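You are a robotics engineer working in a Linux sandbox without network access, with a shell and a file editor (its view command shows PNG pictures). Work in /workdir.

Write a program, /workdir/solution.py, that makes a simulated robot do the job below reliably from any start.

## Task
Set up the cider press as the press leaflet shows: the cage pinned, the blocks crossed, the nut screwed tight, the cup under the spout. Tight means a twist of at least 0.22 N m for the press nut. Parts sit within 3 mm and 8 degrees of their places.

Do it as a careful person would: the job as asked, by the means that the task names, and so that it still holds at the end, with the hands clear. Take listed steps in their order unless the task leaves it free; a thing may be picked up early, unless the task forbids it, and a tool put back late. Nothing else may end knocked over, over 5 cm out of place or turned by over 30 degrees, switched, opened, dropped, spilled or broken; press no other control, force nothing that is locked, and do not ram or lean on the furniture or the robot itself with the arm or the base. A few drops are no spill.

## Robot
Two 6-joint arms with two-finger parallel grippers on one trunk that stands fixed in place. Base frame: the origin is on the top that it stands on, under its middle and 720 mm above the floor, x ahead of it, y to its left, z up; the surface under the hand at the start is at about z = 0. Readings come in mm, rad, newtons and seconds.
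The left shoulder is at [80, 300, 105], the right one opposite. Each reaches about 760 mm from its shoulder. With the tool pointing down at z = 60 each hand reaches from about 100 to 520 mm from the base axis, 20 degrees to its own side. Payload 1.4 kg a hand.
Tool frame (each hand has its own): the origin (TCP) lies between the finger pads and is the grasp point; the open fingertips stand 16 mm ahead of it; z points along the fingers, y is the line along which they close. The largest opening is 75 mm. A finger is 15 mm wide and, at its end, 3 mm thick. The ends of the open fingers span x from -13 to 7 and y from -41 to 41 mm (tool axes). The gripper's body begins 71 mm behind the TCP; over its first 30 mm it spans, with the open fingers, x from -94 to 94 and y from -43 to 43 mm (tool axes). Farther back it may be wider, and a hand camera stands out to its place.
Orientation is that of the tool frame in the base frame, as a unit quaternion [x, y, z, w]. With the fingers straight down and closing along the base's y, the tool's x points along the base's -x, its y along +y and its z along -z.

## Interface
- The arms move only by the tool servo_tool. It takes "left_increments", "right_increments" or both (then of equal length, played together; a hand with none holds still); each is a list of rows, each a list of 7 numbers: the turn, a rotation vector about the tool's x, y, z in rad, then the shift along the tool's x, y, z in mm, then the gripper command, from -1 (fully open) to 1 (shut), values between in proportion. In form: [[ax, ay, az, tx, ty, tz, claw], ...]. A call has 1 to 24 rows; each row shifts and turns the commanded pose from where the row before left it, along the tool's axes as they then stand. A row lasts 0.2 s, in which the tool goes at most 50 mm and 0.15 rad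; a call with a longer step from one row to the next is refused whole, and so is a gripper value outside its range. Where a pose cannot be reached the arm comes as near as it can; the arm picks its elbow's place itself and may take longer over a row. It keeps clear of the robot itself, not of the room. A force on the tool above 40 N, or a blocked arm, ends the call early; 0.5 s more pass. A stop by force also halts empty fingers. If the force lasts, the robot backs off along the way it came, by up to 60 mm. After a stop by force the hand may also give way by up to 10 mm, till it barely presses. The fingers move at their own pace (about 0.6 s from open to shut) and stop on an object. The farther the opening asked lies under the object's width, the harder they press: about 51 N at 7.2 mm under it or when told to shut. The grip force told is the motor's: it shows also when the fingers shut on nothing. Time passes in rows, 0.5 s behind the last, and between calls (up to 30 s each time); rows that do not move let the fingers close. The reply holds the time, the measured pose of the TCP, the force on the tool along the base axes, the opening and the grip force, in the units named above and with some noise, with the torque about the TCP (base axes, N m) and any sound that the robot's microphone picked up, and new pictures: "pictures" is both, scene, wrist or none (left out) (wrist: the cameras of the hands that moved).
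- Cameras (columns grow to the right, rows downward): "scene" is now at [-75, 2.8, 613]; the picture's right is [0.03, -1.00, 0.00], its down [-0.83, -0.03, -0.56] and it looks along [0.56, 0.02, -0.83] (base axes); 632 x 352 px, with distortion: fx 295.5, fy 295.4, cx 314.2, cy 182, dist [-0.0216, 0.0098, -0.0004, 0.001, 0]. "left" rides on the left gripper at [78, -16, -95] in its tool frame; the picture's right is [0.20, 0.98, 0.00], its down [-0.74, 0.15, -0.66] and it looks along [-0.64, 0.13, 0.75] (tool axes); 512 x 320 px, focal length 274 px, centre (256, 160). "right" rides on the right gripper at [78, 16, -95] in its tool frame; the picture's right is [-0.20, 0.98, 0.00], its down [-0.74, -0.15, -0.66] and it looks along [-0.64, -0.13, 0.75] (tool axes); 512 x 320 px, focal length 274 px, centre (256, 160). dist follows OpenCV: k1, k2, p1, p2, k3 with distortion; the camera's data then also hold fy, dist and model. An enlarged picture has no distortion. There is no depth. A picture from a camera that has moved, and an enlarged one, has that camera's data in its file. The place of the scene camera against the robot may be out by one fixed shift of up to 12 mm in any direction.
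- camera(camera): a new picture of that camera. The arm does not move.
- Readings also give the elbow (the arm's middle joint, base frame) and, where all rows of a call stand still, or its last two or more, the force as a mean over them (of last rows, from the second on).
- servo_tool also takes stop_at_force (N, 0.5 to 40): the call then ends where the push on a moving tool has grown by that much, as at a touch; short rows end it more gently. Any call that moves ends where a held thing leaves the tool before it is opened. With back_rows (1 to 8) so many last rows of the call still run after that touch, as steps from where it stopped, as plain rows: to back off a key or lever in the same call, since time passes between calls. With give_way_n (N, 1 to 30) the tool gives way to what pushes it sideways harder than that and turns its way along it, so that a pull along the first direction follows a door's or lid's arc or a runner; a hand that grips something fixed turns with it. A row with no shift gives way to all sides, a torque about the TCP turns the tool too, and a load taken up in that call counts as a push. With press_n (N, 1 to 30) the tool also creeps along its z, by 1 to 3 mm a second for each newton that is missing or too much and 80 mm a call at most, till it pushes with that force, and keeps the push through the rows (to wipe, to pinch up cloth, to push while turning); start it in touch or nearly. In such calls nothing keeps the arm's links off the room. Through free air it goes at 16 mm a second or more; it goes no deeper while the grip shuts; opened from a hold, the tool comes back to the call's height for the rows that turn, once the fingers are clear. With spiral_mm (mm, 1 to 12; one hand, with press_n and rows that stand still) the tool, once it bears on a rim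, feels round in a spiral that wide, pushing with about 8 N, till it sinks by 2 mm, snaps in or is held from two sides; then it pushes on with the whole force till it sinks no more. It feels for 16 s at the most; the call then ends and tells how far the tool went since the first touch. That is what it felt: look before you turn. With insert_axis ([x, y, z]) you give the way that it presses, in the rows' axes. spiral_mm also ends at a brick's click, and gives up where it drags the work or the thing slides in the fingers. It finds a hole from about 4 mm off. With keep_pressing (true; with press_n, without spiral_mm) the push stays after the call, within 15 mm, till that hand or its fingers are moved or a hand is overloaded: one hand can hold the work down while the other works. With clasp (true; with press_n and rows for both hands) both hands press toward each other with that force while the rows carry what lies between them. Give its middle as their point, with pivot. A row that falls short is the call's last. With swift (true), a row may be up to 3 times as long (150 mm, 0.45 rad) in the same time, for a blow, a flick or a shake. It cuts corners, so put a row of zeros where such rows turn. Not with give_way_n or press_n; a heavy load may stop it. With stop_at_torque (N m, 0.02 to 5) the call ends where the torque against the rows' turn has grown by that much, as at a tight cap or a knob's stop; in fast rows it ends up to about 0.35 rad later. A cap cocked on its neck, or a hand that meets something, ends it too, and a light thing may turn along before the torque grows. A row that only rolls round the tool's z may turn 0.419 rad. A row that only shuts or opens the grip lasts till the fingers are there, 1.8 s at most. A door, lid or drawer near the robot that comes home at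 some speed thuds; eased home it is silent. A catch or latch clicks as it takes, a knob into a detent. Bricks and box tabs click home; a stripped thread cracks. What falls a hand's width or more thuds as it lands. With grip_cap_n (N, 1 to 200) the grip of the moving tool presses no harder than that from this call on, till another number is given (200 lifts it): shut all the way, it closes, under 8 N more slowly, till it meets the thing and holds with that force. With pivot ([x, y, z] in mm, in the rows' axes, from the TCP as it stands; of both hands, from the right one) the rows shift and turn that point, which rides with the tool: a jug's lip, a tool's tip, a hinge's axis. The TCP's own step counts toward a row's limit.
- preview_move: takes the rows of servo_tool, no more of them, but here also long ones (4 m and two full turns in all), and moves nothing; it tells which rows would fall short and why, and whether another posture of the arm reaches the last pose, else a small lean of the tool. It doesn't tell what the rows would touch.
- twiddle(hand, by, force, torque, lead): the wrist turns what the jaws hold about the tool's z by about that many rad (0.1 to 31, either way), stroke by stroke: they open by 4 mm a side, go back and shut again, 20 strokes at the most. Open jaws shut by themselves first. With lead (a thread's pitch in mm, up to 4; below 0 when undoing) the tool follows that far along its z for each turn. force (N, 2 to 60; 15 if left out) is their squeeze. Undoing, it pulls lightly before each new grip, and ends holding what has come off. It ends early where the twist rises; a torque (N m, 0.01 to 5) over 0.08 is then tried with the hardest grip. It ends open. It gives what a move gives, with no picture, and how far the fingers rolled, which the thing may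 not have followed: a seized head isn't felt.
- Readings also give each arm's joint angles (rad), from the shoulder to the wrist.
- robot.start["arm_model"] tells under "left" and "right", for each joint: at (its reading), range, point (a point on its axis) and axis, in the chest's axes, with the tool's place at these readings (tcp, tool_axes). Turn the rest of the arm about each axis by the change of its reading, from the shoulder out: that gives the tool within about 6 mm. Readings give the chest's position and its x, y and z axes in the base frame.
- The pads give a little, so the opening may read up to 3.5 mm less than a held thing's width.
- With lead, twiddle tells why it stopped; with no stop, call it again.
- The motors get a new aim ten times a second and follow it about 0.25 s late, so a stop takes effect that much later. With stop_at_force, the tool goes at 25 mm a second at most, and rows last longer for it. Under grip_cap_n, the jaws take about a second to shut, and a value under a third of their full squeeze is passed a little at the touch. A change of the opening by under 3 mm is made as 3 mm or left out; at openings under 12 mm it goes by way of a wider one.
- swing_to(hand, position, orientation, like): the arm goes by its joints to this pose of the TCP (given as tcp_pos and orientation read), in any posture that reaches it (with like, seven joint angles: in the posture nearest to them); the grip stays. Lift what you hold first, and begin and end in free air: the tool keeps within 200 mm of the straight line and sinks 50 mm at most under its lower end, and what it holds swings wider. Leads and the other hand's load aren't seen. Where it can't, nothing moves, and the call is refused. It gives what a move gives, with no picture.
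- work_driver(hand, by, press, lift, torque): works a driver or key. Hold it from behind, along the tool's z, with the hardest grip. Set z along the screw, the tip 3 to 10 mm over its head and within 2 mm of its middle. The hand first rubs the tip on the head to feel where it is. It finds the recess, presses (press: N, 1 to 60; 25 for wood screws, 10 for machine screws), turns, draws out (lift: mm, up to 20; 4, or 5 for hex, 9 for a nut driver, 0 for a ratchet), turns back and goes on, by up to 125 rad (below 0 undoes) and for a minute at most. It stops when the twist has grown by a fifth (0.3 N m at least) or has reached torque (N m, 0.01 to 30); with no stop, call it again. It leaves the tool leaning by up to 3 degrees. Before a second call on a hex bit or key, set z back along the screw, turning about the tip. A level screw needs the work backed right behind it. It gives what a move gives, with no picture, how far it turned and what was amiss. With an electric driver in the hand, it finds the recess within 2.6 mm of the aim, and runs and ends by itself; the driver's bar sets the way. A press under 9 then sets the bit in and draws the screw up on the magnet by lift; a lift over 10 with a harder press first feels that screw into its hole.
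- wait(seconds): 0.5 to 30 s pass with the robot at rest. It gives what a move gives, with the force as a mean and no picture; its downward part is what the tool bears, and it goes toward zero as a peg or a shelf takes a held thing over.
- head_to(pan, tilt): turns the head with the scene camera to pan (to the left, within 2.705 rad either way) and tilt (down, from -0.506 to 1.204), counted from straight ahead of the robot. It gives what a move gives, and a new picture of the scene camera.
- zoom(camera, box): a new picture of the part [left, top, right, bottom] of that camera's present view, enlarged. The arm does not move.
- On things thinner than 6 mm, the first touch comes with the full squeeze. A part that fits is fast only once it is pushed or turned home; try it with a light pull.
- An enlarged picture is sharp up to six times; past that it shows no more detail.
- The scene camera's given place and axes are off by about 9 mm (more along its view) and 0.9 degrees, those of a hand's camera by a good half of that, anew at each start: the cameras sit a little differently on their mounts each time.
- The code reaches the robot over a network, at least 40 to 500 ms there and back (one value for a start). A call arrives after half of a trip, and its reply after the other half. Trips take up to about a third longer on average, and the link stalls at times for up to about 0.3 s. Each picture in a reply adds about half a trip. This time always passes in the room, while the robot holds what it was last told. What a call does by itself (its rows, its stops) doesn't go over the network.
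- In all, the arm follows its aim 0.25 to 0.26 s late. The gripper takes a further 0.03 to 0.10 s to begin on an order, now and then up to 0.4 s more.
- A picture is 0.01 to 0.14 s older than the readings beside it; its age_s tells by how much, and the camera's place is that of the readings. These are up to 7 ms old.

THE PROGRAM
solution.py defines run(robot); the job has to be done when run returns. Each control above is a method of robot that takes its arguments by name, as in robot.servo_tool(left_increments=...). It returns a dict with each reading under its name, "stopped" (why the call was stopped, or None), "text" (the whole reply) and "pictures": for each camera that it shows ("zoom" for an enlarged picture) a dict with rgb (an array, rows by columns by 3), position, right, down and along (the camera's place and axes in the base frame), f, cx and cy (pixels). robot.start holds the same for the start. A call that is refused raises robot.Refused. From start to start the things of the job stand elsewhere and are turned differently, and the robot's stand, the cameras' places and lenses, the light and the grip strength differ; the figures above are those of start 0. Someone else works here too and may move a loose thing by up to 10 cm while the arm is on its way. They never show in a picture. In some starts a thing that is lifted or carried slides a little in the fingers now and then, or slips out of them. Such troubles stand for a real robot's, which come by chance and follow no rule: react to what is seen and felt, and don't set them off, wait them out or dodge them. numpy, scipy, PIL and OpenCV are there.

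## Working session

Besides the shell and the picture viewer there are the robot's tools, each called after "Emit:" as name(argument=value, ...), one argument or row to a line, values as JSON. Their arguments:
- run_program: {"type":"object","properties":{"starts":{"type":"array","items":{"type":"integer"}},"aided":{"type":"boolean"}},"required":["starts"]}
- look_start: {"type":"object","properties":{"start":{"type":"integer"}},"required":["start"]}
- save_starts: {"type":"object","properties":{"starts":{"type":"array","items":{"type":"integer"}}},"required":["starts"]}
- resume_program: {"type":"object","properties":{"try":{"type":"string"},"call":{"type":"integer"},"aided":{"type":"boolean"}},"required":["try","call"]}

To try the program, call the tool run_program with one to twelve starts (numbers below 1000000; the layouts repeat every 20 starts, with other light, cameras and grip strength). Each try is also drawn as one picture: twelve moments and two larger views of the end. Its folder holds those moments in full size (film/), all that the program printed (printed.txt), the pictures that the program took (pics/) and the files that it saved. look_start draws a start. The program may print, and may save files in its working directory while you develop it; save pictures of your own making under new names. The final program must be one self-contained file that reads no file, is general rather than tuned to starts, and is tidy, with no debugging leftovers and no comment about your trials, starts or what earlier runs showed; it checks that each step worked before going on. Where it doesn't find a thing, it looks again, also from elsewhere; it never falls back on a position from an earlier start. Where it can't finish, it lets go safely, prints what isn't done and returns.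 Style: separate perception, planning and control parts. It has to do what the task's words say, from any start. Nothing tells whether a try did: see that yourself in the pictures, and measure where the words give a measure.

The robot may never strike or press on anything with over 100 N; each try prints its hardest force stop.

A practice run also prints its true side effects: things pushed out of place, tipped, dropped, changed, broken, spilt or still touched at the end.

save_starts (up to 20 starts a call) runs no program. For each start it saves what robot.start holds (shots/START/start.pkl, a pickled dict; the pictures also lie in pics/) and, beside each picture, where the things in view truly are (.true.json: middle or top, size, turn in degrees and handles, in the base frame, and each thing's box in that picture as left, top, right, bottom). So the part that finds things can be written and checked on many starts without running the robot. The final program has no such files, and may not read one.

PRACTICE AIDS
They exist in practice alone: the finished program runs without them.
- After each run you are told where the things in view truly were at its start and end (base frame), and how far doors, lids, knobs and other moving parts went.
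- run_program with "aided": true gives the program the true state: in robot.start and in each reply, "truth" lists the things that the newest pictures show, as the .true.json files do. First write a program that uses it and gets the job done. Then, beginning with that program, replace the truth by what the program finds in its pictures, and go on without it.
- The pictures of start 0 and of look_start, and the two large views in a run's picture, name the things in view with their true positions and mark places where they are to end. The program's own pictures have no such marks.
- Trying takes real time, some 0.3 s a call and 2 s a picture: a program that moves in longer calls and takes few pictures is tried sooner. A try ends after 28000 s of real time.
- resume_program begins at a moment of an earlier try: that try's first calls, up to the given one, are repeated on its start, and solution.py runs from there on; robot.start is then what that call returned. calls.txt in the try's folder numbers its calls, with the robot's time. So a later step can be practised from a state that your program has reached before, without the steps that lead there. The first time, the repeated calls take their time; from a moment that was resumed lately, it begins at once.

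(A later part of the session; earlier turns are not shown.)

```bash
cd /workdir; cat src/d_search.py src/e_world.py
```

```text
# ======================================================================================
# Perception: searching the table for a shape
# ======================================================================================

TEMPLATE_POINTS, EDGE_LEVELS = 42, 6


@functools.lru_cache(None)
def template(shape, direction):
    """Points on the edges that show from a direction, about the shape's centre, and the edges' directions."""
    toward = unit(direction)
    eye_at = shape.centre + 700 * toward
    shown, outline = shown_edges(shape, eye_at)
    along = (shape.b - shape.a)[shown]
    lengths = np.linalg.norm(np.cross(along, toward), axis=1) * (shape.weight * np.where(outline, 1, 0.6))[shown]
    k, share = spread_over(lengths, lengths.sum() / 160)
    points = shape.a[shown[k]] + share[:, None] * along[k]
    seen = np.nonzero(~shape.solids.hide(points, eye_at, -0.6))[0]
    chosen = seen[np.linspace(0, len(seen) - 1, TEMPLATE_POINTS).astype(int)]
    return points[chosen] - shape.centre, along[k[chosen]]


class TopView:
    """A picture's edges, laid on level planes over a box of the table; arrays are indexed by x, then y."""

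    def __init__(self, picture, eye, box, cell, contrast):
        self.picture, self.eye, self.eye_at, self.cell, self.box = picture, eye, eye[:3, 3], cell, np.array(box, float)
        self.cells = ((self.box[1] - self.box[0]) / cell).astype(int) + 1
        self.rim = 52 if cell < 4 else 40
        corner, size = self.box[0] - self.rim * cell, self.cells + 2 * self.rim
        heights = np.arange(0, min(45 * cell, 0.55 * self.eye_at[2]) + cell, cell)
        spots = corner + cell * np.arange(size.max())[:, None]
        spots = [self.eye_at[:2] + (spots - self.eye_at[:2]) * self.eye_at[2] / (self.eye_at[2] - z) for z in heights]
        ends = np.array([s[n, [0, 1]] for s in (spots[0], spots[-1]) for n in (0, size - 1)])
        origin, fine = np.maximum(ends.min(0), corner - 200), cell / 2
        self.size = tuple(((np.minimum(ends.max(0), corner + size * cell + 200) - origin) / fine).astype(int)[::-1])
        self.index = [[np.round((s[:size[a], a] - origin[a]) / fine).astype(int) for a in (0, 1)] for s in spots]
        lens = np.array([[picture.f, 0, picture.middle[0]], [0, picture.f, picture.middle[1]], [0, 0, 1]])
        self.to_picture = lens @ eye[:3, :3].T @ np.column_stack([[0, fine, 0], [fine, 0, 0], [*origin, 0] - self.eye_at])
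        blur = 0.3 * fine * picture.f / norm([*self.box.mean(0), 0] - self.eye_at)
        flat = self.flattened(cv2.GaussianBlur(picture.channels, (0, 0), blur), cv2.BORDER_REPLICATE)
        maps = [np.clip(m * EDGE_LEVELS / 0.85 + 1.2, 0, EDGE_LEVELS).astype(np.uint8) for m in edge_maps(flat, 2, contrast)]
        self.layers = np.array([[m.take(i, 0, mode="clip").take(k, 1, mode="clip") for m in maps] for i, k in self.index])

    def flattened(self, image, border):
        return cv2.warpPerspective(image, self.to_picture, self.size, borderMode=border,
                                   flags=cv2.WARP_INVERSE_MAP | cv2.INTER_LINEAR)

    def erase(self, solids):
        """Lets what these solids cover in the picture count neither for nor against a shape."""
        free = np.ones((self.picture.height, self.picture.width), np.uint8)
        for pixels, depth in zip(*self.picture.project(self.eye, solids.corners)):
            if depth.min() > 20:
                outline = cv2.convexHull(pixels.astype(np.int32))
                cv2.fillConvexPoly(free, outline, 0)
                cv2.polylines(free, [outline], True, 0, 5)
        free = self.flattened(free, cv2.BORDER_CONSTANT)
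        for layer, (i, k) in zip(self.layers, self.index):
            keep = free.take(i, 0, mode="clip").take(k, 1, mode="clip")
            layer *= keep
            layer += 2 - 2 * keep

    def search(self, shape, turns, count):
        """The likeliest few poses of a shape that touches the table in one of these orientations."""
        heights = [-((shape.hull - shape.centre) @ R[2]).min() for R in turns]
        tiles = np.ceil(self.cells * self.cell / max(0.42 * self.eye_at[2], 100)).astype(int)
        cuts = [np.linspace(0, cells, n + 1).astype(int) for cells, n in zip(self.cells, tiles)]
        found = []
        for (i0, i1), (k0, k1) in itertools.product(*(zip(c, c[1:]) for c in cuts)):
            windows = np.lib.stride_tricks.sliding_window_view(self.layers, (i1 - i0, k1 - k0), (2, 3))
            middle = self.box[0] + self.cell * np.array([i0 + i1, k0 + k1]) / 2
            for R, z in zip(turns, heights):
                toward = unit(self.eye_at - [*middle, z])
                points, along = (v @ R.T for v in template(shape, tuple(np.round(4 * toward @ R))))
                along = along[:, :2] - along[:, 2:] * toward[:2] / toward[2]
                i, k = np.round(points[:, :2] / self.cell).astype(int).clip(-self.rim, self.rim).T + self.rim
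                layer = np.round((points[:, 2] + z) / self.cell).astype(int).clip(0, len(windows) - 1)
                score = windows[layer, sectors(along * [1, -1]), i + i0, k + k0].sum(0, dtype=np.uint8)
                for value, k, i in peaks(score, 1 if len(turns) > 3 else 3, 4):
                    found.append((value, np.array([*(self.box[0] + self.cell * np.array([i + i0, k + k0])), z]), R))
        poses = []
        for _, centre, R in sorted(found, key=lambda f: -f[0])[:60 * count]:
            T = pose(centre - R @ shape.centre, R)
            moves = [np.linalg.norm(apply(T - other, shape.hull), axis=1).max() for other in poses]
            if min(moves, default=np.inf) > 0.17 * shape.radius + 8 and sum(m < shape.radius for m in moves) < 3:
                poses.append(T)
            if len(poses) == count:
                break
        return poses


@functools.lru_cache(None)
def orientations(kind, tilted):
    """The ways that a thing of this kind may stand: level, or tilted by a board's edge."""
    fineness = kind.cell * (3.2 if tilted else 2.2) / kind.shape.levers[2]
    count = math.ceil(2 * np.pi / kind.folds / fineness) if kind.folds else 1
    yaws = [rz(2 * np.pi * n / count / max(kind.folds, 1)) for n in range(count)]
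    if not tilted:
        return [R for R in yaws if kind is not LEAFLET or R[0, 0] > 0.5]
    rings = round(kind.lean / max(0.14, 5 / kind.shape.radius))
    return [rot(kind.lean * ring / (rings + 0.3) * rz(a)[0]) @ R for ring in range(1, rings + 1)
            for a in np.arange(6 * ring) * np.pi / (3 * ring) for R in yaws]


def variances(shift, turn):
    return np.diag(np.concatenate([np.broadcast_to(shift, 3), np.broadcast_to(turn, 3)]) ** 2.0)


def about(centre, cov):
    """The covariance of a pose's twist, from that of a twist about a point of it."""
    A = adjoint(pose(centre))
    return A @ cov @ A.T


def sighting_cov(shape, T, eye, across, along, turn):
    """A covariance that is wide along the line of sight."""
    ray = unit(apply(inv(T), eye[:3, 3]) - shape.centre)
    cov = variances(across, turn)
    cov[:3, :3] += along ** 2 * np.outer(ray, ray)
    return about(shape.centre, cov)


class Finder:
    """Searches one picture for things, over a box of the table."""

    def __init__(self, picture, eye, box, blockers):
        self.picture, self.eye, self.box, self.blockers, self.views = picture, eye, box, list(blockers), {}

    def view(self, kind):
        key = (kind.cell, kind.contrast)
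        if key not in self.views:
            self.views[key] = TopView(self.picture, self.eye, self.box, *key)
            self.views[key].erase(Solids.joined([solids for solids, _ in self.blockers]))
        return self.views[key]

    def explain(self, solids):
        self.blockers.append((solids, -0.3))
        for view in self.views.values():
            view.erase(solids)

    def fit(self, kind, T):
        """The fit near a pose, with its evidence: the match, lowered where little shows or the colour is wrong."""
        turn = 0.02 + 3.5 / kind.shape.radius if kind in PARTS else [0.01, 0.01, 0.03]
        cov = sighting_cov(kind.shape, T, self.eye, 3 if kind in PARTS else 5, 12, turn)
        fit = Fit(kind.shape, T, self.picture, self.eye, cov, self.blockers, shifts=False)
        fit.evidence = fit.score * min(1.0, 0.5 + 0.75 * fit.seen * min(1.0, fit.samples.framed + 0.3))
        if fit.match and kind.colour and not kind.colour(*fit.samples.tint(self.picture)):
            fit.evidence *= 0.7
        if kind.lean and tilt(fit.pose) < 1:
            fit.evidence -= 0.07 * (tilt(fit.pose) / kind.lean) ** 2
        return fit

    def mark(self, kind, T):
        return mark_shows(kind, T, self.picture, self.eye, self.blockers)

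    def best(self, kind, known, tilted):
        """The best fit of a kind, apart from those at the known places."""
        fit = self.best_of(kind, known, orientations(kind, False))
        if tilted and kind.lean and fit.evidence < 0.68:
            fit = max(fit, self.best_of(kind, known, orientations(kind, True)), key=lambda f: f.evidence)
        fits = [fit]
        if kind in BOARDS:
            fits += [self.fit(kind, fit.pose @ pose(R=rz(n * np.pi / 2))) for n in (1, 2, 3)]
        elif kind is PRESS:
            turned = [fit.pose @ pose(R=rz(a)) for a in np.radians(np.arange(0, 360, 2))]
            fits = [self.fit(kind, max(turned, key=lambda T: self.mark(kind, T)))]
        return max(fits, key=lambda f: f.evidence)

    def best_of(self, kind, known, turns):
        fits = [self.fit(kind, T) for T in self.view(kind).search(kind.shape, turns, 14 if kind in BOARDS else 7)]
        for fit, place in itertools.product(fits, known):
            centre = apply(fit.pose, kind.shape.centre)
            if norm(np.cross(unit(centre - self.eye[:3, 3]), place - centre)) < 14:
                fit.evidence = 0.0
        return max(fits, key=lambda f: f.evidence)


# ======================================================================================
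# Perception: one estimate of the cameras, the arms' errors and the things
# ======================================================================================

class Filter:
    """A Kalman filter over named poses and vectors. A pose's error is a twist in its own axes.
    A linear function of the errors is a list of terms (name, matrix)."""

    def __init__(self):
        self.value, self.slot, self.cov = {}, {}, np.zeros((0, 0))

    def add(self, key, value, cov):
        if key not in self.slot:
            self.slot[key] = slice(len(self.cov), len(self.cov) + len(cov))
            self.cov = np.pad(self.cov, (0, len(cov)))
        self.value[key] = value
        self.fade(key, 0.0, cov)

    def fade(self, key, keep, cov):
        """Keeps a share of an error and adds an independent one."""
        slot = self.slot[key]
        self.cov[slot] *= keep
        self.cov[:, slot] *= keep
        self.cov[slot, slot] += cov

    def matrix(self, terms):
        H = np.zeros((len(terms[0][1]), len(self.cov)))
        for key, block in terms:
            H[:, self.slot[key]] += block
        return H

    def spread(self, terms):
        H = self.matrix(terms)
        return H @ self.cov @ H.T

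    def redefine(self, key, value, terms):
        A = np.eye(len(self.cov))
        A[self.slot[key]] = self.matrix(terms)
        self.value[key], self.cov = value, A @ self.cov @ A.T

    def update(self, terms, information, drive):
        """Takes in a measurement of the terms; `drive` is its information times its value."""
        H = self.matrix(terms)
        shared = self.cov @ H.T
        gain = shared @ np.linalg.inv(np.eye(len(H)) + information @ H @ shared)
        step, cov = gain @ drive, self.cov - gain @ information @ shared.T
        self.cov = (cov + cov.T) / 2
        for key, value in self.value.items():
            change = step[self.slot[key]]
            self.value[key] = moved(value, change) if value.ndim == 2 else value + change


class Thing:
    def __init__(self, kind):
        self.kind, self.shape, self.hand, self.lost = kind, kind.shape, None, False


def read_pose(readings, hand):
    return pose(readings[hand + "_tcp_pos"], Rotation.from_quat(readings[hand + "_orientation"]).as_matrix())


def error_basis(q):
    """How offsets, gain errors and sag turn into errors of the joint angles."""
    sag = np.zeros((6, 3))
    sag[1, 0], sag[2, 1], sag[3, 2] = math.sin(q[1]), math.sin(q[1] + q[2]), math.sin(q[1] + q[2] + q[3])
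    return np.hstack([np.eye(6), np.diag(q - [0, 0.4, 1.4, 1, np.pi / 2, 0]), sag])


class World:
    """Where everything truly is, as far as the readings and the pictures tell."""

    PLAY = variances(0.7, 0.0035)

    def __init__(self, start):
        self.filter, self.things, self.told_mount = Filter(), [], {}
        self.read, self.q, self.gap = {}, {}, {}
        self.filter.add("scene", np.eye(4), variances(11.0, 0.012))
        for hand in SIDE:
            self.told_mount[hand] = inv(read_pose(start, hand)) @ Picture(start["pictures"][hand], hand).told
            self.filter.add((hand, "mount"), self.told_mount[hand], variances([3.5, 3.5, 5], 0.007))
            self.filter.add((hand, "joints"), np.zeros(15), np.diag([0.025] * 6 + [0.012] * 9) ** 2)
            self.filter.add((hand, "play"), np.zeros(6), self.PLAY)
        self.take(start)

    def take(self, readings):
        for hand in SIDE:
            self.gap[hand] = readings[hand + "_finger_gap"]
            self.arm_at(hand, read_pose(readings, hand), np.delete(readings[hand + "_joint angles"], 2))

    def arm_at(self, hand, T, q):
        way = twist_between(self.read.get(hand, T), T)
        way = norm(way[:3]) + 150 * norm(way[3:])
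        keep = math.exp(-way / 150) * (0.97 if way > 1 else 1)
        self.filter.value[hand, "play"] *= keep
        self.filter.fade((hand, "play"), keep, (1 - keep ** 2) * self.PLAY)
        exact = inverse(hand, T)
        self.read[hand], self.q[hand] = T, q if exact is None or abs(exact - q).max() > 0.1 else exact

    # ---- the arms

    def joint_error(self, hand, q):
        return error_basis(q) @ self.filter.value[hand, "joints"]

    def joints(self, hand):
        return self.q[hand] + self.joint_error(hand, self.q[hand])

    def tool(self, hand):
        return moved(forward(hand, self.joints(hand)), self.filter.value[hand, "play"])

    def joints_to_read(self, hand, q):
        return q - self.joint_error(hand, q - self.joint_error(hand, q))

    def pose_to_read(self, hand, T):
        """What the arm reads when its tool is truly at a pose; None if that is out of reach."""
        q = inverse(hand, moved(T, -self.filter.value[hand, "play"]))
        return None if q is None else forward(hand, self.joints_to_read(hand, q))

    def tool_terms(self, hand):
        frames = link_frames(hand, self.joints(hand))
        return [((hand, "joints"), joint_twists(hand, frames) @ error_basis(self.q[hand])),
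                ((hand, "play"), adjoint(frames[-1]))]

    def doubt(self, hand):
        """The standard error of the tool's place."""
        A = adjoint(inv(self.tool(hand)))[:3]
        return math.sqrt(np.linalg.eigvalsh(self.filter.spread([(key, A @ J) for key, J in self.tool_terms(hand)]))[2])

    def robot_solids(self, hands=SIDE):
        return Solids.joined([solids for hand in hands for solids in (
            arm_solids(hand, self.joints(hand)), gripper_solids(hand, round(self.gap[hand])).at(self.tool(hand)))])

    # ---- the cameras

    def eye(self, picture):
        if picture.camera == "scene":
            return picture.told @ self.filter.value["scene"]
        return self.tool(picture.camera) @ self.filter.value[picture.camera, "mount"]

    def eye_terms(self, picture):
        own = adjoint(self.eye(picture))
        if picture.camera == "scene":
            return [("scene", own)]
        return self.tool_terms(picture.camera) + [((picture.camera, "mount"), own)]

    # ---- the things

    def of_kind(self, *kinds):
        return [thing for thing in self.things if thing.kind in kinds]

    def pose(self, thing):
        T = self.filter.value[thing]
        return self.tool(thing.hand) @ T if thing.hand else T

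    def centre(self, thing):
        return apply(self.pose(thing), thing.shape.centre)

    def solids(self, thing):
        return thing.shape.solids.at(self.pose(thing))

    def seen_terms(self, thing, picture):
        """The twist of a thing against a picture's eye, in the thing's axes."""
        A = adjoint(inv(self.pose(thing)))
        carried = self.tool_terms(thing.hand) if thing.hand else []
        return ([(thing, np.eye(6))] + [(key, A @ J) for key, J in carried]
                + [(key, -A @ J) for key, J in self.eye_terms(picture)])

    def slack(self, thing, shift, turn=None):
        """A covariance for a thing's pose; a held thing turns about the pads. A round thing's spin is left as it is."""
        turn = shift / thing.shape.levers if turn is None else np.full(3, turn)
        pivot = apply(inv(self.filter.value[thing]), PAD) if thing.hand else thing.shape.centre
        return about(pivot, variances(shift, turn * [1, 1, 1 if thing.kind.folds else 1e-3]))

    def loosen(self, thing, shift, turn=None):
        self.filter.fade(thing, 1.0, self.slack(thing, shift, turn))

    def add(self, kind, T):
        thing = Thing(kind)
        self.filter.add(thing, T, self.slack(thing, 30, 0.15))
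        self.things.append(thing)
        return thing

    def attach(self, thing, hand, in_hand):
        """From now on the thing rides with the tool; the fingers have centred it."""
        thing.hand, A = hand, adjoint(inv(in_hand) @ pose(PAD))
        self.filter.add(thing, in_hand, A @ variances([1.3, 0.5, 1.3], [0.02, 0.03, 0.03]) @ A.T)

    def detach(self, thing):
        T = self.pose(thing)
        terms = [(thing, np.eye(6))] + [(key, adjoint(inv(T)) @ J) for key, J in self.tool_terms(thing.hand)]
        thing.hand = None
        self.filter.redefine(thing, T, terms)
        self.loosen(thing, 0.7, 0.02)

    def measure(self, terms, fit, picture, floor=0.25):
        """Takes in a fit. The floor stands for the errors of the shape itself."""
        shape, eye = fit.shape, self.eye(picture)
        depth = norm(apply(fit.pose, shape.centre) - eye[:3, 3])
        error = sighting_cov(shape, fit.pose, eye, floor, floor * depth / shape.radius, 1.5 * floor / shape.levers)
        soften = np.linalg.inv(np.eye(6) + fit.information @ error)
        self.filter.update(terms, soften @ fit.information, soften @ fit.drive)

    def ground(self, points):
        boards = [self.solids(board) for board in self.of_kind(*BOARDS)]
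        return Solids.joined(boards).top_under(points) if boards else np.zeros(len(points))

    def touch_down(self, thing, ground, error):
        """Takes in that a thing touches a ground, which is given as a function of points."""
        T = self.pose(thing)
        points = apply(T, thing.shape.skin)
        gaps = points[:, 2] - ground(points)
        lowest = (adjoint(inv(pose(points[gaps.argmin()]))) @ adjoint(T))[2:3]
        self.filter.update([(thing, lowest)], np.array([[error ** -2]]), np.array([-gaps.min() * error ** -2]))

    def rest(self, thing):
        """Takes in that a thing rests on the table, on a board or in a pin holder."""
        self.touch_down(thing, lambda points: 6.0, 8.0)
        T = self.pose(thing)
        points = apply(T, thing.shape.skin[thing.shape.skin[:, 2] < 5])
        heights = np.array([self.ground(points + [x, y, 0]) for x, y in ((0, 0), (8, 0), (-8, 0), (0, 8), (0, -8))])
        if thing.kind not in PARTS:
            height, errors = 0.0, [0.3, 0.002, 0.002]
        elif thing.kind is PIN and tilt(T) < 0.3:
            height, errors = BOARD_TOP, [1.0, 0.02, 0.02]
        elif np.ptp(heights) < 2 and tilt(T) < 0.14:
            height, errors = heights.mean(), [4.0, 0.012, 0.012]
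        else:
            return self.touch_down(thing, lambda points: self.ground(points).clip(max=17), 5.0)
        information = np.diag(np.array(errors) ** -2.0)
        self.filter.update([(thing, adjoint(pose(R=T[:3, :3]))[2:5])], information,
                           information @ [height - T[2, 3], T[1, 2], -T[0, 2]])
```

```bash
cd /workdir; cat src/f_watch.py; cat dev/common.py dev/surv.py dev/det0.py dev/ident.py dev/mont.py; cat tmp/exp7.py
```

```text
# ======================================================================================
# Perception: taking pictures, following known things and finding missing ones
# ======================================================================================

TABLE = ((60, -580), (660, 580))
MODEL_ERROR = {LEAFLET: 3.0, CAGE_BOARD: 1.2, BLOCK_BOARD: 2.5, CUP: 0.4}
GOOD_MATCH, SURE_FIND, LIKELY_FIND = 0.42, 0.64, 0.48


class Watcher:
    def __init__(self, robot, world):
        self.robot, self.world = robot, world
        self.scene = robot.start["pictures"]["scene"]
        self.unseen = np.array([[x, y, 15.0] for x in range(80, 640, 40) for y in range(-540, 541, 40)])

    # ---- pictures

    def aim_head(self):
        self.scene = self.robot.head_to(pan=0.0, tilt=1.0)["pictures"]["scene"]

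    def zoom(self, middle, half_width):
        height, width = self.scene["rgb"].shape[:2]
        half = np.array([1, height / width]) * min(half_width, width / 2)
        middle = np.clip(middle, half, [width, height] - half)
        return self.robot.zoom(camera="scene", box=[float(v) for v in (*(middle - half), *(middle + half))])["pictures"]["zoom"]

    def scene_picture(self, point, radius):
        """An enlarged view of a ball round a point."""
        view = Picture(self.scene, "scene")
        middle, depth = view.project(self.world.eye(view), point)
        return Picture(self.zoom(middle, max(1.8 * radius * view.f / depth, view.width / 12)), "scene")

    def table_picture(self):
        height, width = self.scene["rgb"].shape[:2]
        middle, f = np.array([width, height]) / 2, self.scene["f"]
        spots = [(u * wide, v) for v, wide in ((-0.3, 0.85), (0.13, 1)) for u in (-0.68, 0.68, 0)]
        return merged_picture([self.zoom(middle, width / 2)] + [self.zoom(middle + f * np.array(s), 0.44 * f) for s in spots])

    def hand_picture(self, hand):
        picture = Picture(self.robot.camera(camera=hand)["pictures"][hand], hand)
        self.world.arm_at(hand, picture.told @ inv(self.world.told_mount[hand]), self.world.q[hand])
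        return picture

    def robot_blockers(self, picture):
        world, own = self.world, picture.camera
        if own == "scene":
            return [(world.robot_solids(), 2 + max(world.doubt(hand) for hand in SIDE) / 2)]
        return [(fingers_shape(world.gap[own]).solids.at(world.tool(own)), 1.5),
                (world.robot_solids([hand for hand in SIDE if hand != own]), 6)]

    # ---- following known things

    def calibrate(self, picture):
        """The fingers in a hand's own picture tell how the camera sits on the hand."""
        world, hand = self.world, picture.camera
        eye, tool = world.eye(picture), world.tool(hand)
        terms = [((hand, "mount"), -adjoint(inv(tool) @ eye))]
        fit = Fit(fingers_shape(world.gap[hand]), tool, picture, eye, world.filter.spread(terms) + variances(0.3, 0.002))
        if fit.match > GOOD_MATCH:
            world.measure(terms, fit, picture, 0.3)

    def observe(self, picture, focus=(), most=5):
        """Corrects the estimate by a picture. Returns the things that it clearly shows; marks those that it lacks."""
        world, robot = self.world, self.robot_blockers(picture)
        solids = {thing: world.solids(thing) for thing in world.things if not thing.lost}

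        def blockers(thing):
            return robot + [(Solids.joined([s for other, s in solids.items() if other is not thing] + [STAND]), -0.3)]

        eye, size = world.eye(picture), {}
        for thing in solids:
            pixels, depth = picture.project(eye, apply(world.pose(thing), thing.shape.skin[::5]))
            inside = pixels[picture.holds(pixels) & (depth > 20)]
            if len(inside) > 2 and thing.kind is not LEAFLET:
                size[thing] = np.ptp(inside, axis=0).sum() / (4 if thing.kind in BOARDS else 1)
        others = sorted((thing for thing in size if thing not in focus and size[thing] > 25), key=lambda t: -size[t])
        self.register(picture, [thing for thing in size if not thing.hand], robot)
        shown = []
        for thing in others[:max(most - len(focus), 1)] + [thing for thing in focus if thing in size]:
            if self.follow(thing, picture, blockers(thing), thing in focus):
                shown.append(thing)
                solids[thing] = world.solids(thing)
        return shown

    def register(self, picture, things, blockers):
        """Where the eye's place is still in doubt, all things in view are first matched as one."""
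        world, eye = self.world, self.world.eye(picture)
        if not things:
            return
        anchor = min(things, key=lambda thing: norm(world.centre(thing) - apply(eye, [0, 0, 200])))
        T, terms = world.pose(anchor), world.seen_terms(anchor, picture)
        cov = world.filter.spread(terms)
        if np.trace(about(-anchor.shape.centre, cov)[:3, :3]) > 7 ** 2:
            group = Group([(thing.shape, inv(T) @ world.pose(thing)) for thing in things])
            fit = Fit(group, T, picture, eye, cov, blockers)
            if fit.match > 0.25:
                world.measure(terms, fit, picture, 1.5)

    def follow(self, thing, picture, blockers, closely):
        world = self.world
        if thing.kind in PARTS:
            world.loosen(thing, 0.15)
        T, eye, terms = world.pose(thing), world.eye(picture), world.seen_terms(thing, picture)
        cov = world.filter.spread(terms) + world.slack(thing, 0.5)
        fit = Fit(thing.shape, T, picture, eye, cov, blockers)
        samples = fit.samples
        if len(samples) < 16:
            return False
        share = len(samples) / samples.in_view * samples.framed
        if thing.kind in PARTS and share > 0.2 and fit.match < (0.62 if closely else GOOD_MATCH):
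            wider = (3, 0.12) if thing.hand else (4, None)
            again = Fit(thing.shape, T, picture, eye, cov + world.slack(thing, *wider), blockers)
            if again.match > max(fit.match + 0.1, 0.5):
                world.loosen(thing, *wider)
                fit = again
            elif fit.match < 0.25 and share > 0.35:
                thing.lost = True
        if fit.match < GOOD_MATCH - 0.08 * (thing.kind not in PARTS):
            return False
        world.measure(terms, fit, picture, MODEL_ERROR.get(thing.kind, 0.25))
        return True

    def look(self, hand, focus=()):
        return self.observe(self.hand_picture(hand), focus)

    def zoom_on(self, point, radius, focus=()):
        return self.observe(self.scene_picture(point, radius), focus)

    # ---- finding missing things

    def missing(self):
        return [kind for kind in KINDS if len(self.world.of_kind(kind)) < kind.count]

    def survey(self):
        """Checks all known things in a picture of the whole table and searches it for the others."""
        world, picture = self.world, self.table_picture()
        for thing in world.things:
            if thing.lost:
                thing.lost = False
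                world.loosen(thing, 2)
        self.observe(picture, most=len(world.things))
        world.things = [thing for thing in world.things if not thing.lost]
        self.unseen = Watcher(self.robot, world).unseen
        self.search(picture, TABLE)

    def search(self, picture, box):
        world, eye, robot = self.world, self.world.eye(picture), self.robot_blockers(picture)
        finder = Finder(picture, eye, box, robot + [(world.solids(thing), -0.3) for thing in world.things
                                                    if thing.kind not in BOARDS])
        found = []
        for kinds, least, tilted in ((KINDS[:-2], SURE_FIND, False), (KINDS, LIKELY_FIND, True)):
            for kind in kinds:
                while kind in self.missing() and (thing := self.find(finder, kind, least, tilted)):
                    found.append(thing)
        for thing in sorted(found, key=lambda t: t.kind in PARTS):
            world.rest(thing)
        covered = ~picture.holds(picture.project(eye, self.unseen)[0], 25)
        for solids, margin in finder.blockers:
            covered |= solids.hide(self.unseen, eye[:3, 3], margin + 10) & (solids.top_under(self.unseen) < 15) \
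                | solids.hide(self.unseen, eye[:3, 3], margin + 10) & (margin > 0)
        self.unseen = self.unseen[covered | (self.unseen[:, :2] < box[0]).any(1) | (self.unseen[:, :2] > box[1]).any(1)]

    def find(self, finder, kind, least, tilted):
        world, picture = self.world, finder.picture
        known = [world.centre(thing) for thing in world.of_kind(kind)]
        fit = finder.best(kind, known, tilted)
        if fit.evidence < least:
            return None
        if kind in HALVES and all(half in self.missing() for half in HALVES):
            kind = max(HALVES, key=lambda half: finder.mark(half, fit.pose))
        thing = world.add(kind, world.eye(picture) @ inv(finder.eye) @ fit.pose)
        fit.drive = fit.drive - fit.information @ fit.twist
        world.measure(world.seen_terms(thing, picture), fit, picture, MODEL_ERROR.get(kind, 0.25))
        if kind not in BOARDS:
            finder.explain(kind.shape.solids.at(fit.pose))
        return thing
import sys, pickle, time, json, glob, os
_src = os.path.join(os.path.dirname(os.path.abspath(__file__)), '..', 'src')
def load_src(upto='z', g=None):
    for f in sorted(glob.glob(_src + '/*.py')):
        if os.path.basename(f)[0] <= upto: exec(compile(open(f).read(), f, 'exec'), g)
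def tour(run):
    import cv2
    log = pickle.load(open(f'/workdir/runs/{run}/log.pkl', 'rb')); out = {}; last = None; prev = None
    for e in log:
        if 'right_tcp_pos' in e and 'left_tcp_pos' in e: prev = last; last = e
        if 'pic' in e:
            d = dict(e['pic']); d['rgb'] = cv2.imread(f"/workdir/runs/{run}/im_{e['name']}.png")[:, :, ::-1].copy()
            d['cam'] = e['cam']; d['r'] = last; d['prev'] = prev; out[e['name']] = d
    return out
import sys; sys.path.insert(0,'/workdir/dev')
from common import *
load_src('f', globals())
from dims import truth_things, KINDS as TK
np.set_printoptions(precision=1, suppress=True, linewidth=170)
NAME={'low-eyed cage half':LOW_HALF,'high-eyed cage half':HIGH_HALF,'locking pin':PIN,'half-moon lid':LID,'pressing block':BLOCK,'thrust plate':PLATE,'thrust washer':WASHER,'tasting cup':CUP,'press nut':NUT}
CENTRE={k:np.array(TK[n][1],float) for n,k in NAME.items()}
class R: pass
def errors(W,truth):
    out=[]
    for t in truth:
        if t['name'] in NAME and W.of_kind(NAME[t['name']]):
            k=NAME[t['name']]; th=min(W.of_kind(k),key=lambda x:norm(apply(W.pose(x),CENTRE[k])-t['centre']))
            out.append((k.name,apply(W.pose(th),CENTRE[k])-t['centre'],np.degrees(tilt(W.pose(th)))-t['tilt']))
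    return out
if __name__=='__main__':
  for sid in map(int,sys.argv[1:]):
    t=tour(f'007_start{sid}'); r=R(); r.start=pickle.load(open(f'/workdir/shots/{sid}/start.pkl','rb'))
    W=World(r.start); V=Watcher(r,W); W.take(t['s']['r'])
    V.table_picture=lambda: merged_picture([t['s']]+[t['m%d'%i] for i in range(6)])
    t0=time.time(); V.survey(); print('--',sid,'%.1fs'%(time.time()-t0),'missing',[k.name for k in V.missing()],'unseen',len(V.unseen))
    def rep():
        E=errors(W,truth_things(sid)); D=np.array([e[1] for e in E]); A=np.array([[*W.centre(min(W.things,key=lambda x:0))[:0],1] for e in E]); m=np.median(D,0)
        print('   bias',m,'press',W.pose(W.of_kind(PRESS)[0])[:3,3],'bb',[(W.pose(b)[:2,3]-m[:2],round(np.degrees(heading(W.pose(b))))) for b in W.of_kind(BLOCK_BOARD)],[t['centre'][:2] for t in truth_things(sid) if t['name']=='block board'],' '.join('%s%s/%.0f'%(n[:4],d-m,a) for n,d,a in E if abs((d-m)[2])>3 or abs(a)>4))
    from det0 import draw; P=V.table_picture(); cv2.imwrite('/workdir/tmp/a%d.png'%sid,draw(P,W.eye(P),[(x.shape,W.pose(x)) for x in W.things])[int(P.height*0.12):int(P.height*0.72),int(P.width*0.12):int(P.width*0.88)])
    rep(); pickle.dump([(th.kind.name,W.pose(th)) for th in W.things],open(f'/workdir/tmp/lay{sid}.pkl','wb'))
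    for i in range(0):
        for h in SIDE:
            e=t[h[0]+str(i)]; W.take(e['r']); P=Picture(e,h); W.arm_at(h,P.told@inv(W.told_mount[h]),W.q[h]); t0=time.time()
            V.calibrate(P); sh=V.observe(P); print('   ',h[0],i,'%.2fs'%(time.time()-t0),[x.kind.name[:4] for x in sh],'lost',[x.kind.name for x in W.things if x.lost],'doubt %.1f'%W.doubt(h)) if i in(0,3) or any(x.lost for x in W.things) else 0

import sys; sys.path.insert(0,'/workdir/dev')
from common import *
load_src('d', globals())
np.set_printoptions(precision=1, suppress=True, linewidth=170)
from ov import read_pose
def robot_solids(r):
    out=[]
    for h in SIDE:
        T=read_pose(r,h); out+=[gripper_solids(h,round(r[h+'_finger_gap'])).at(T),arm_solids(h,inverse(h,T))]
    return Solids.joined(out)
def draw(P,eye,things,blk=()):
    im=P.rgb[:,:,::-1].copy()
    for sh,T in things:
        s=Samples(sh,T,P,eye,[(o.solids.at(W),-0.3) for o,W in things if W is not T],most=700)
        for p in s.pixels: cv2.circle(im,tuple(np.round(p*4).astype(int)),4,(0,255,0),-1,cv2.LINE_AA,2)
    return im
if __name__=='__main__':
  for sid in map(int,sys.argv[1:]):
    t=tour(f'007_start{sid}'); t0=time.time(); P=merged_picture([t['s']]+[t['m%d'%i] for i in range(6)])
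    F=Finder(P,P.told,[(60,-580),(660,580)],[(robot_solids(t['s']['r']),3)]); things=[]; print('--',sid)
    for kind in KINDS:
        line=''
        for n in range(kind.count):
            t1=time.time(); f=F.best(kind,orientations(kind,False)); line+=' | %.2f/%.1f'%(f.evidence,f.seen)+('(%d)'%np.degrees(heading(f.pose)) if kind not in PARTS else '')
            if kind.lean and f.evidence<0.6:
                g=F.best(kind,orientations(kind,True)); line+=' T%.2f'%g.evidence
                if g.evidence>f.evidence: f=g
            if kind in HALVES: line+=' marks %.2f %.2f'%tuple(F.mark(k,f.pose) for k in HALVES)
            if kind.colour and not kind.colour(*f.samples.tint(P)): line+=' %s'%np.round(f.samples.tint(P)*100).astype(int)
            things.append((kind.shape,f.pose)); F.explain(kind.shape.solids.at(f.pose))
        g=F.best(kind,orientations(kind,False))
        print('%-8s %2d'%(kind.name[:8],sid),line,'>%.2f'%g.evidence)
    cv2.imwrite('/workdir/tmp/a%d.png'%sid,draw(P,P.told,things)[int(P.height*0.12):int(P.height*0.72),int(P.width*0.12):int(P.width*0.88)])
def start_id(robot):
    return {295.5: 0, 276.4: 1, 238.8: 2, 282.9: 3, 229.6: 4, 272.0: 5, 234.1: 6, 251.2: 7, 238.6: 8, 248.5: 9, 271.7: 10, 229.5: 11, 240.0: 12, 230.0: 13, 253.5: 14, 244.6: 15, 296.8: 16, 221.0: 17, 282.1: 18, 275.8: 19}.get(round(robot.start['pictures']['scene']['f'], 1), -1)
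import sys,cv2,numpy as np
# usage: mont.py out cols scale rot180 files...
out,cols,sc,r=sys.argv[1],int(sys.argv[2]),float(sys.argv[3]),int(sys.argv[4])
ims=[]
for f in sys.argv[5:]:
    im=cv2.imread(f)
    if r: im=im[::-1,::-1].copy()
    im=cv2.resize(im,None,fx=sc,fy=sc,interpolation=cv2.INTER_CUBIC if sc>1 else cv2.INTER_AREA)
    cv2.putText(im,f.split('/')[-1][:-4],(3,14),0,0.5,(0,255,0),1)
    ims.append(im)
H=max(i.shape[0] for i in ims);W=max(i.shape[1] for i in ims)
ims=[cv2.copyMakeBorder(i,0,H-i.shape[0],0,W-i.shape[1],0) for i in ims]
while len(ims)%cols: ims.append(np.zeros_like(ims[0]))
cv2.imwrite(out,np.vstack([np.hstack(ims[i:i+cols]) for i in range(0,len(ims),cols)]))
import signal, pickle, time
def read_pose(r,h): return pose(r[h+'_tcp_pos'], Rotation.from_quat(r[h+'_orientation']).as_matrix())
def rows_of(T0, path, claw):
    out=[]
    for T in path:
        t=twist_between(T0,T); out.append([float(v) for v in (*t[3:],*t[:3],claw)]); T0=T
    return out
def run(robot):
    def boom(*a): raise RuntimeError('watchdog')
    signal.signal(signal.SIGALRM, boom); signal.alarm(1200)
    sid=start_id(robot); log=[]; S={'r':robot.start}; rng=np.random.default_rng(sid)
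    def call(name, tag='', **kw):
        t=time.time(); r=getattr(robot,name)(**kw)
        if 'left_tcp_pos' in r and 'right_tcp_pos' in r: S['r']=r
        e={k:v for k,v in r.items() if k!='pictures'}; e['call']=(name,kw); e['real']=time.time()-t; e['tag']=tag; log.append(e); return r
    def snap(name,cam,box=None):
        r=call('zoom',camera=cam,box=[float(b) for b in box]) if box is not None else call('camera',camera=cam)
        p=list(r['pictures'].values())[0]; cv2.imwrite('im_%s.png'%name,p['rgb'][:,:,::-1])
        log[-1].update(pic={k:v for k,v in p.items() if k!='rgb'},name=name,cam=cam)
    def go(goals, claw=-1, n=None, tag=''):
        for m in range(n or 2,25):
            kw={}
            for h,T in goals.items():
                T0=read_pose(S['r'],h); q0=inverse(h,T0); q1=inverse(h,T)
                kw[h+'_increments']=rows_of(T0,[forward(h,q0+(q1-q0)*(0.5-0.5*math.cos(np.pi*(i+1)/m))) for i in range(m)],claw)
            R=np.vstack(list(kw.values()))
            if np.linalg.norm(R[:,:3],axis=1).max()<0.14 and np.linalg.norm(R[:,3:6],axis=1).max()<48: break
        return call('servo_tool',tag=tag,**kw)
    try:
        go({h:shifted(read_pose(S['r'],h),[0,0,70])@pose(R=ry(-0.45)) for h in SIDE})
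        go({h:forward(h,np.array([0,-0.55,1.65,1.0,np.pi/2,0])) for h in SIDE})
        call('head_to',pan=0.0,tilt=1.0)
        snap('s','scene',[0,0,632,352])
        p=list(robot.start['pictures'].values()); f=robot.start['pictures']['scene']['f']
        k=0
        for v in (-0.30,0.13):
            for u in (-0.68,0,0.68):
                w=0.44*f; hh=w*352/632; cu=np.clip(316+u*f*(0.85 if v<0 else 1),w,632-w); cv=176+v*f
                snap('m%d'%k,'scene',[cu-w,cv-hh,cu+w,cv+hh]); k+=1
        for i,c in enumerate((-1,-0.3,0.4,1)):
            go({h:tool_pose([250+30*i,(330-20*i)*s,200],0.15*s*(1-i),0.15) for h,s in SIDE.items()},claw=c,n=5)
            snap('l%d'%i,'left'); snap('r%d'%i,'right')
        h='right' if sid%2 else 'left'
        base=tool_pose([250,-190,255],0.4,0.5) if h=='right' else tool_pose([240,-60,230],-1.0,0.9)
        go({h:base},tag='base')
        mode=(sid//2)%3
        def step(d,n,tag,**kw):
            T0=read_pose(S['r'],h); path=[shifted(T0,np.array(d,float)*(i+1)/n) for i in range(n)]
            return call('servo_tool',tag=tag,**{h+'_increments':rows_of(T0,path,-1)},**kw)
        if mode==0:
            for ax in range(3):
                for sg in (1,)*6+(-1,)*8+(1,)*2: step(np.eye(3)[ax]*sg*0.7,1,'ax%d'%ax)
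        elif mode==1:
            for i in range(8):
                goal=shifted(base,rng.uniform(-12,12,3))
                for j in range(6):
                    T0=read_pose(S['r'],h)
                    if j<2: call('servo_tool',tag='it%d'%j,**{h+'_increments':rows_of(T0,[goal],-1)})
                    else: step(goal[:3,3]-T0[:3,3],1,'it%d'%j)
                    log[-1]['goal']=goal
        else:
            for i in range(3):
                for sg in (1,-1):
                    for j in range(3): step([0,0,sg*5],2,'z')
            for i in range(3):
                step([0,0,30],6,'up'); call('wait',tag='w',seconds=1.0); step([0,0,-30],6,'down',stop_at_force=8); call('wait',tag='w',seconds=1.0)
            for i in range(6):
                step(rng.uniform(-8,8,3),1,'rnd')
                T0=read_pose(S['r'],h); path=[shifted(T0,a*np.array([math.cos(k*2.1),math.sin(k*2.1),math.sin(k*3.1+1)])) for k,a in enumerate((3,2.5,2,1.5,1,0.5,0))]
                call('servo_tool',tag='dither',**{h+'_increments':rows_of(T0,path,-1)})
    except Exception as e: print('ERR',repr(e))
    pickle.dump(log,open('log.pkl','wb'))
```

View /workdir/tmp/a0.png

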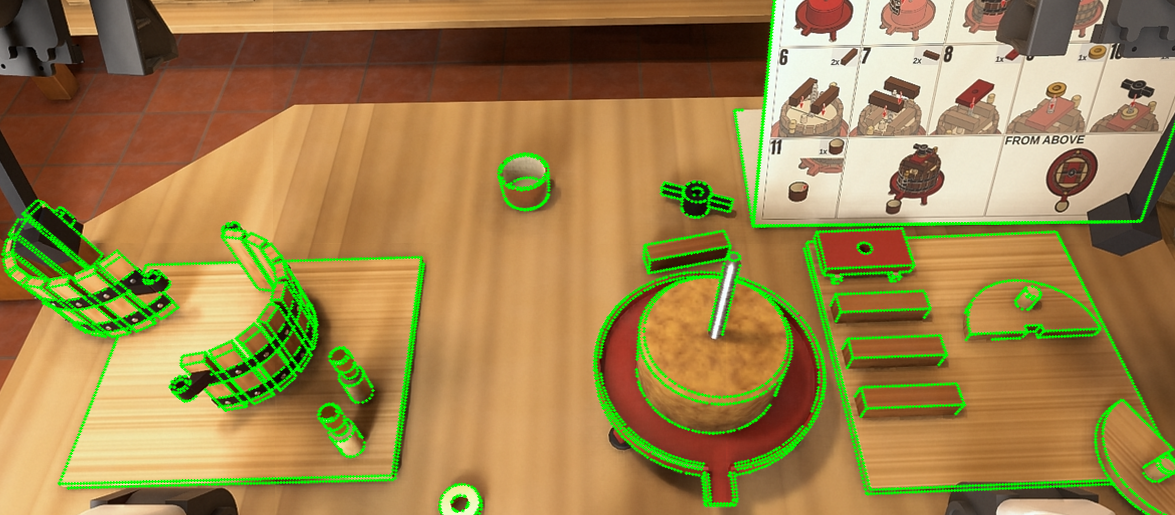

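```bash
cd /workdir; head -c 5000 tmp/layouts.txt; ls tmp | head -100; ls runs; cat dev/dims.py | head -30
```

```text
-- 0
   cage board [281.0, 328.0, 22.0] [300.0, 250.0, 44.0] -89.0 0 [0.0, 44.0] 
   half-moon lid [153.0, -481.0, 26.0] [125.0, 61.0, 31.0] 26.0 0 [10.0, 41.0] 
   half-moon lid [327.0, -427.0, 26.0] [125.0, 61.0, 31.0] -88.0 0 [10.0, 41.0] 
   high-eyed cage half [301.0, 314.0, 53.0] [84.0, 190.0, 85.0] -89.0 0 [10.0, 95.0] 
   locking pin [188.0, 216.0, 45.0] [17.0, 17.0, 70.0] -89.0 0 [10.0, 80.0] 
   locking pin [243.0, 217.0, 45.0] [17.0, 17.0, 70.0] -89.0 0 [10.0, 80.0] 
   low-eyed cage half [358.0, 504.0, 49.0] [84.0, 190.0, 85.0] -34.0 7 [-5.0, 104.0] 
   press leaflet [545.0, -390.0, 133.0] [420.0, 193.0, 265.0] -90.0 0 [0.0, 265.0] 
   press nut [482.0, -119.0, 13.0] [80.0, 32.0, 26.0] -110.0 0 [0.0, 26.0] 
   pressing block [223.0, -289.0, 21.0] [88.0, 22.0, 22.0] -88.0 0 [10.0, 32.0] 
   pressing block [275.0, -288.0, 21.0] [88.0, 22.0, 22.0] -88.0 0 [10.0, 32.0] 
   pressing block [327.0, -286.0, 21.0] [88.0, 22.0, 22.0] -88.0 0 [10.0, 32.0] 
   pressing block [409.0, -103.0, 11.0] [88.0, 22.0, 22.0] 102.0 0 [0.0, 22.0] 
   tasting cup [504.0, 74.0, 19.0] [56.0, 53.0, 38.0] -32.0 0 [0.0, 38.0] 
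   thrust plate [396.0, -284.0, 23.0] [48.0, 90.0, 12.0] 2.0 0 [17.0, 29.0] 
   thrust washer [133.0, 113.0, 5.0] [36.0, 36.0, 10.0] 117.0 0 [0.0, 10.0] 
-- 1
   cage board [335.0, 272.0, 22.0] [300.0, 250.0, 44.0] -88.0 0 [0.0, 44.0] 
   cider press [280.0, -155.0, 104.0] [202.0, 226.0, 209.0] -90.0 0 [0.0, 209.0] 
   half-moon lid [286.0, -493.0, 26.0] [125.0, 61.0, 31.0] -87.0 0 [10.0, 41.0] 
   half-moon lid [381.0, -488.0, 26.0] [125.0, 61.0, 31.0] -87.0 0 [10.0, 41.0] 
   high-eyed cage half [355.0, 259.0, 53.0] [84.0, 190.0, 85.0] -88.0 0 [10.0, 95.0] 
   locking pin [244.0, 159.0, 45.0] [17.0, 17.0, 70.0] -88.0 0 [10.0, 80.0] 
   locking pin [299.0, 161.0, 45.0] [17.0, 17.0, 70.0] -88.0 0 [10.0, 80.0] 
   low-eyed cage half [314.0, 427.0, 52.0] [84.0, 190.0, 85.0] -64.0 14 [-8.0, 113.0] 
   press nut [549.0, -174.0, 13.0] [80.0, 32.0, 26.0] 91.0 0 [0.0, 26.0] 
   pressing block [176.0, -449.0, 17.0] [88.0, 22.0, 22.0] -141.0 9 [0.0, 34.0] 
   pressing block [274.0, -352.0, 21.0] [88.0, 22.0, 22.0] -87.0 0 [10.0, 32.0] 
   pressing block [326.0, -349.0, 21.0] [88.0, 22.0, 22.0] -87.0 0 [10.0, 32.0] 
   pressing block [378.0, -346.0, 21.0] [88.0, 22.0, 22.0] -87.0 0 [10.0, 32.0] 
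   tasting cup [430.0, 134.0, 29.0] [56.0, 53.0, 38.0] -21.0 0 [10.0, 48.0] 
   thrust plate [447.0, -343.0, 23.0] [48.0, 90.0, 12.0] 3.0 0 [17.0, 29.0] 
   thrust washer [161.0, 85.0, 5.0] [36.0, 36.0, 10.0] -124.0 0 [0.0, 10.0] 
-- 2
   block board [348.0, -415.0, 9.0] [270.0, 280.0, 17.0] -88.0 0 [0.0, 17.0] 
   cage board [346.0, 265.0, 22.0] [300.0, 250.0, 44.0] -85.0 0 [0.0, 44.0] 
   half-moon lid [249.0, -528.0, 26.0] [125.0, 61.0, 31.0] -153.0 0 [10.0, 41.0] 
   half-moon lid [386.0, -469.0, 26.0] [125.0, 61.0, 31.0] -88.0 0 [10.0, 41.0] 
   high-eyed cage half [367.0, 253.0, 53.0] [84.0, 190.0, 85.0] -85.0 0 [10.0, 95.0] 
   locking pin [260.0, 148.0, 45.0] [17.0, 17.0, 70.0] -85.0 0 [10.0, 80.0] 
   locking pin [315.0, 152.0, 45.0] [17.0, 17.0, 70.0] -85.0 0 [10.0, 80.0] 
   low-eyed cage half [408.0, 371.0, 53.0] [84.0, 190.0, 85.0] 91.0 0 [10.0, 95.0] 
   press nut [465.0, -460.0, 23.0] [80.0, 32.0, 26.0] -88.0 0 [10.0, 36.0] 
   pressing block [230.0, -334.0, 21.0] [88.0, 22.0, 22.0] -88.0 0 [10.0, 32.0] 
   pressing block [334.0, -330.0, 21.0] [88.0, 22.0, 22.0] -88.0 0 [10.0, 32.0] 
   pressing block [386.0, -328.0, 21.0] [88.0, 22.0, 22.0] -88.0 0 [10.0, 32.0] 
   pressing block [463.0, -170.0, 11.0] [88.0, 22.0, 22.0] 80.0 0 [0.0, 22.0] 
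   tasting cup [530.0, 14.0, 19.0] [56.0, 53.0, 38.0] -16.0 0 [0.0, 38.0] 
   thrust plate [569.0, -169.0, 6.0] [48.0, 90.0, 12.0] -74.0 0 [0.0, 12.0] 
   thrust washer [254.0, 371.0, 15.0] [36.0, 36.0, 10.0] -173.0 0 [10.0, 20.0] 
-- 3
   block board [342.0, -420.0, 9.0] [270.0, 280.0, 17.0] -90.0 0 [0.0, 17.0] 
   cage board [345.0, 270.0, 22.0] [300.0, 250.0, 44.0] -90.0 0 [0.0, 44.0] 
   half-moon lid [283.0, -475.0, 26.0] [125.0, 61.0, 31.0] -90.0 0 [10.0, 41.0] 
   half-moon lid [378.0, -476.0, 26.0] [125.0, 61.0, 31.0] -90.0 0 [10.0, 41.0] 
   high-eyed cage half [365.0, 257.0, 53.0] [84.0, 190.0, 85.0] -90.0 0 [10.0, 95.0] 
   locking pin [250.0, 160.0, 45.0] [17.0, 17.0, 70.0] -90.0 0 [10.0, 80.0] 
   locking pin [305.0, 160.0, 45.0] [17.0, 17.0, 70.0] -90.0 0 [10.0, 80.0] 
   low-eyed cage half [275.0, 393.0, 53.0] [84.0, 190.0, 85.0] -69.0 0 [10.0, 95.0] 
   press nut [170.0, -445.0, 13.0] [80.0, 32.0, 26.0] -126.0 0 [0.0, 26.0] 
   pressing block [227.0, -334.0, 21.0] [88.0, 22.0, 22.0] -90.0 0 [10.0, 32.0] 
   pressing block [331.0, -335.0, 21.0] [88.0, 22.0, 22.0] -90.0 0 [10.0, 32.0] 
   pressing block [383.0, -335.0, 21.0] [88.0, 22.0, 22.0] -90.0 0 [10.0, 32.0] 
   pressing block [441.0, -415.0, 21.0] [88.0, 22.0, 22.0] -83.0 0 [10.0, 32.0] 
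   tasting cup [513.0, 109.0, 19.0] [56.0, 53.0, 38.0] 5.0 0 [0.0, 38.0] 
   thrust plate [462.0, -167.0, 6.0] [4a.png
a0.png
a1.png
a10.png
a11.png
a12.png
a13.png
a14.png
a4.png
a6.png
a7.png
a8.png
a9.png
all0.png
all18.png
all9.png
arm.pkl
b.png
c.png
cal2.pkl
cal3.pkl
d.png
exp7.py
fing.pkl
la_0.png
la_1.png
lay0.pkl
lay1.pkl
lay10.pkl
lay11.pkl
lay12.pkl
lay13.pkl
lay14.pkl
lay4.pkl
lay6.pkl
lay7.pkl
lay8.pkl
lay9.pkl
layouts.txt
m.png
m2.png
main.py
o1.txt
o2.txt
press.pkl
set.pkl
t.py
002_start1
003_start7
004_start7
005_start16
005_start2
005_start7
006_start1
006_start2
006_start3
006_start5
007_start0
007_start1
007_start10
007_start11
007_start12
007_start13
007_start14
007_start4
007_start6
007_start7
007_start8
007_start9
import sys; sys.path.insert(0,'/workdir/dev')
from common import *
load_src('d', globals())
np.set_printoptions(precision=2, suppress=True, linewidth=170)
def overlay(pic, eye, things, sc=2, gain=True):
    im = cv2.resize(pic.rgb[:, :, ::-1], None, fx=sc, fy=sc, interpolation=cv2.INTER_CUBIC)
    if gain: im = np.clip((im/255.)**0.75*270,0,255).astype('u1')
    for sh, T in things:
        s = Samples(sh, T, pic, eye, [(o.solids.at(W), -0.3) for o, W in things if o is not sh or W is not T], most=900)
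        for p in s.pixels: cv2.circle(im, tuple(np.round((p + 0.5) * sc * 4 - 2).astype(int)), 4, (0, 255, 0), -1, cv2.LINE_AA, 2)
    return im
def bundle(build, dims, free, pics, eyes, bodies, eye_sig, body_sig, reaches, dim_sig=3.0, extra=lambda name: [], verbose=True):
    """pics: list of (Picture, eyekey, [bodykeys]); eyes: dict key->pose; bodies: key->[shapekey, pose]"""
    ek, bk = list(eyes), list(bodies); n = len(free) + 6 * (len(ek) + len(bk))
    e0 = {k: v.copy() for k, v in eyes.items()}; b0 = {k: v[1].copy() for k, v in bodies.items()}; d0 = dict(dims)
    sig = np.concatenate([[dim_sig] * len(free)] + [eye_sig(k) for k in ek] + [body_sig(k) for k in bk])
    for reach in reaches:
        shapes = build(dims); alts = [build({**dims, f: dims[f] + 0.05}) for f in free]
        H = np.diag(1 / sig ** 2); x0 = np.concatenate([[dims[f] - d0[f] for f in free]] + [twist_between(e0[k], eyes[k]) for k in ek] + [twist_between(b0[k], bodies[k][1]) for k in bk])
        blocks = []
        for pic, e, bs in pics:
            for b in bs:
                sk, T = bodies[b]; sh = shapes[sk]
                s = Samples(sh, T, pic, eyes[e], [(shapes[bodies[o][0]].solids.at(bodies[o][1]), -0.3) for o in bs if o != b] + extra(e), most=500)
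                if len(s) < 5: continue
                J = np.zeros((len(s), n))
                for i, alt in enumerate(alts):
                    a = alt[sk]; dl = a.a[s.index] + s.share[:, None] * (a.b - a.a)[s.index] - s.local
                    J[:, i] = (s.jacobian[:, :3] * (dl @ T[:3, :3].T)).sum(1) / 0.05
                i = len(free) + 6 * ek.index(e); J[:, i:i + 6] = -s.jacobian @ adjoint(eyes[e])
```

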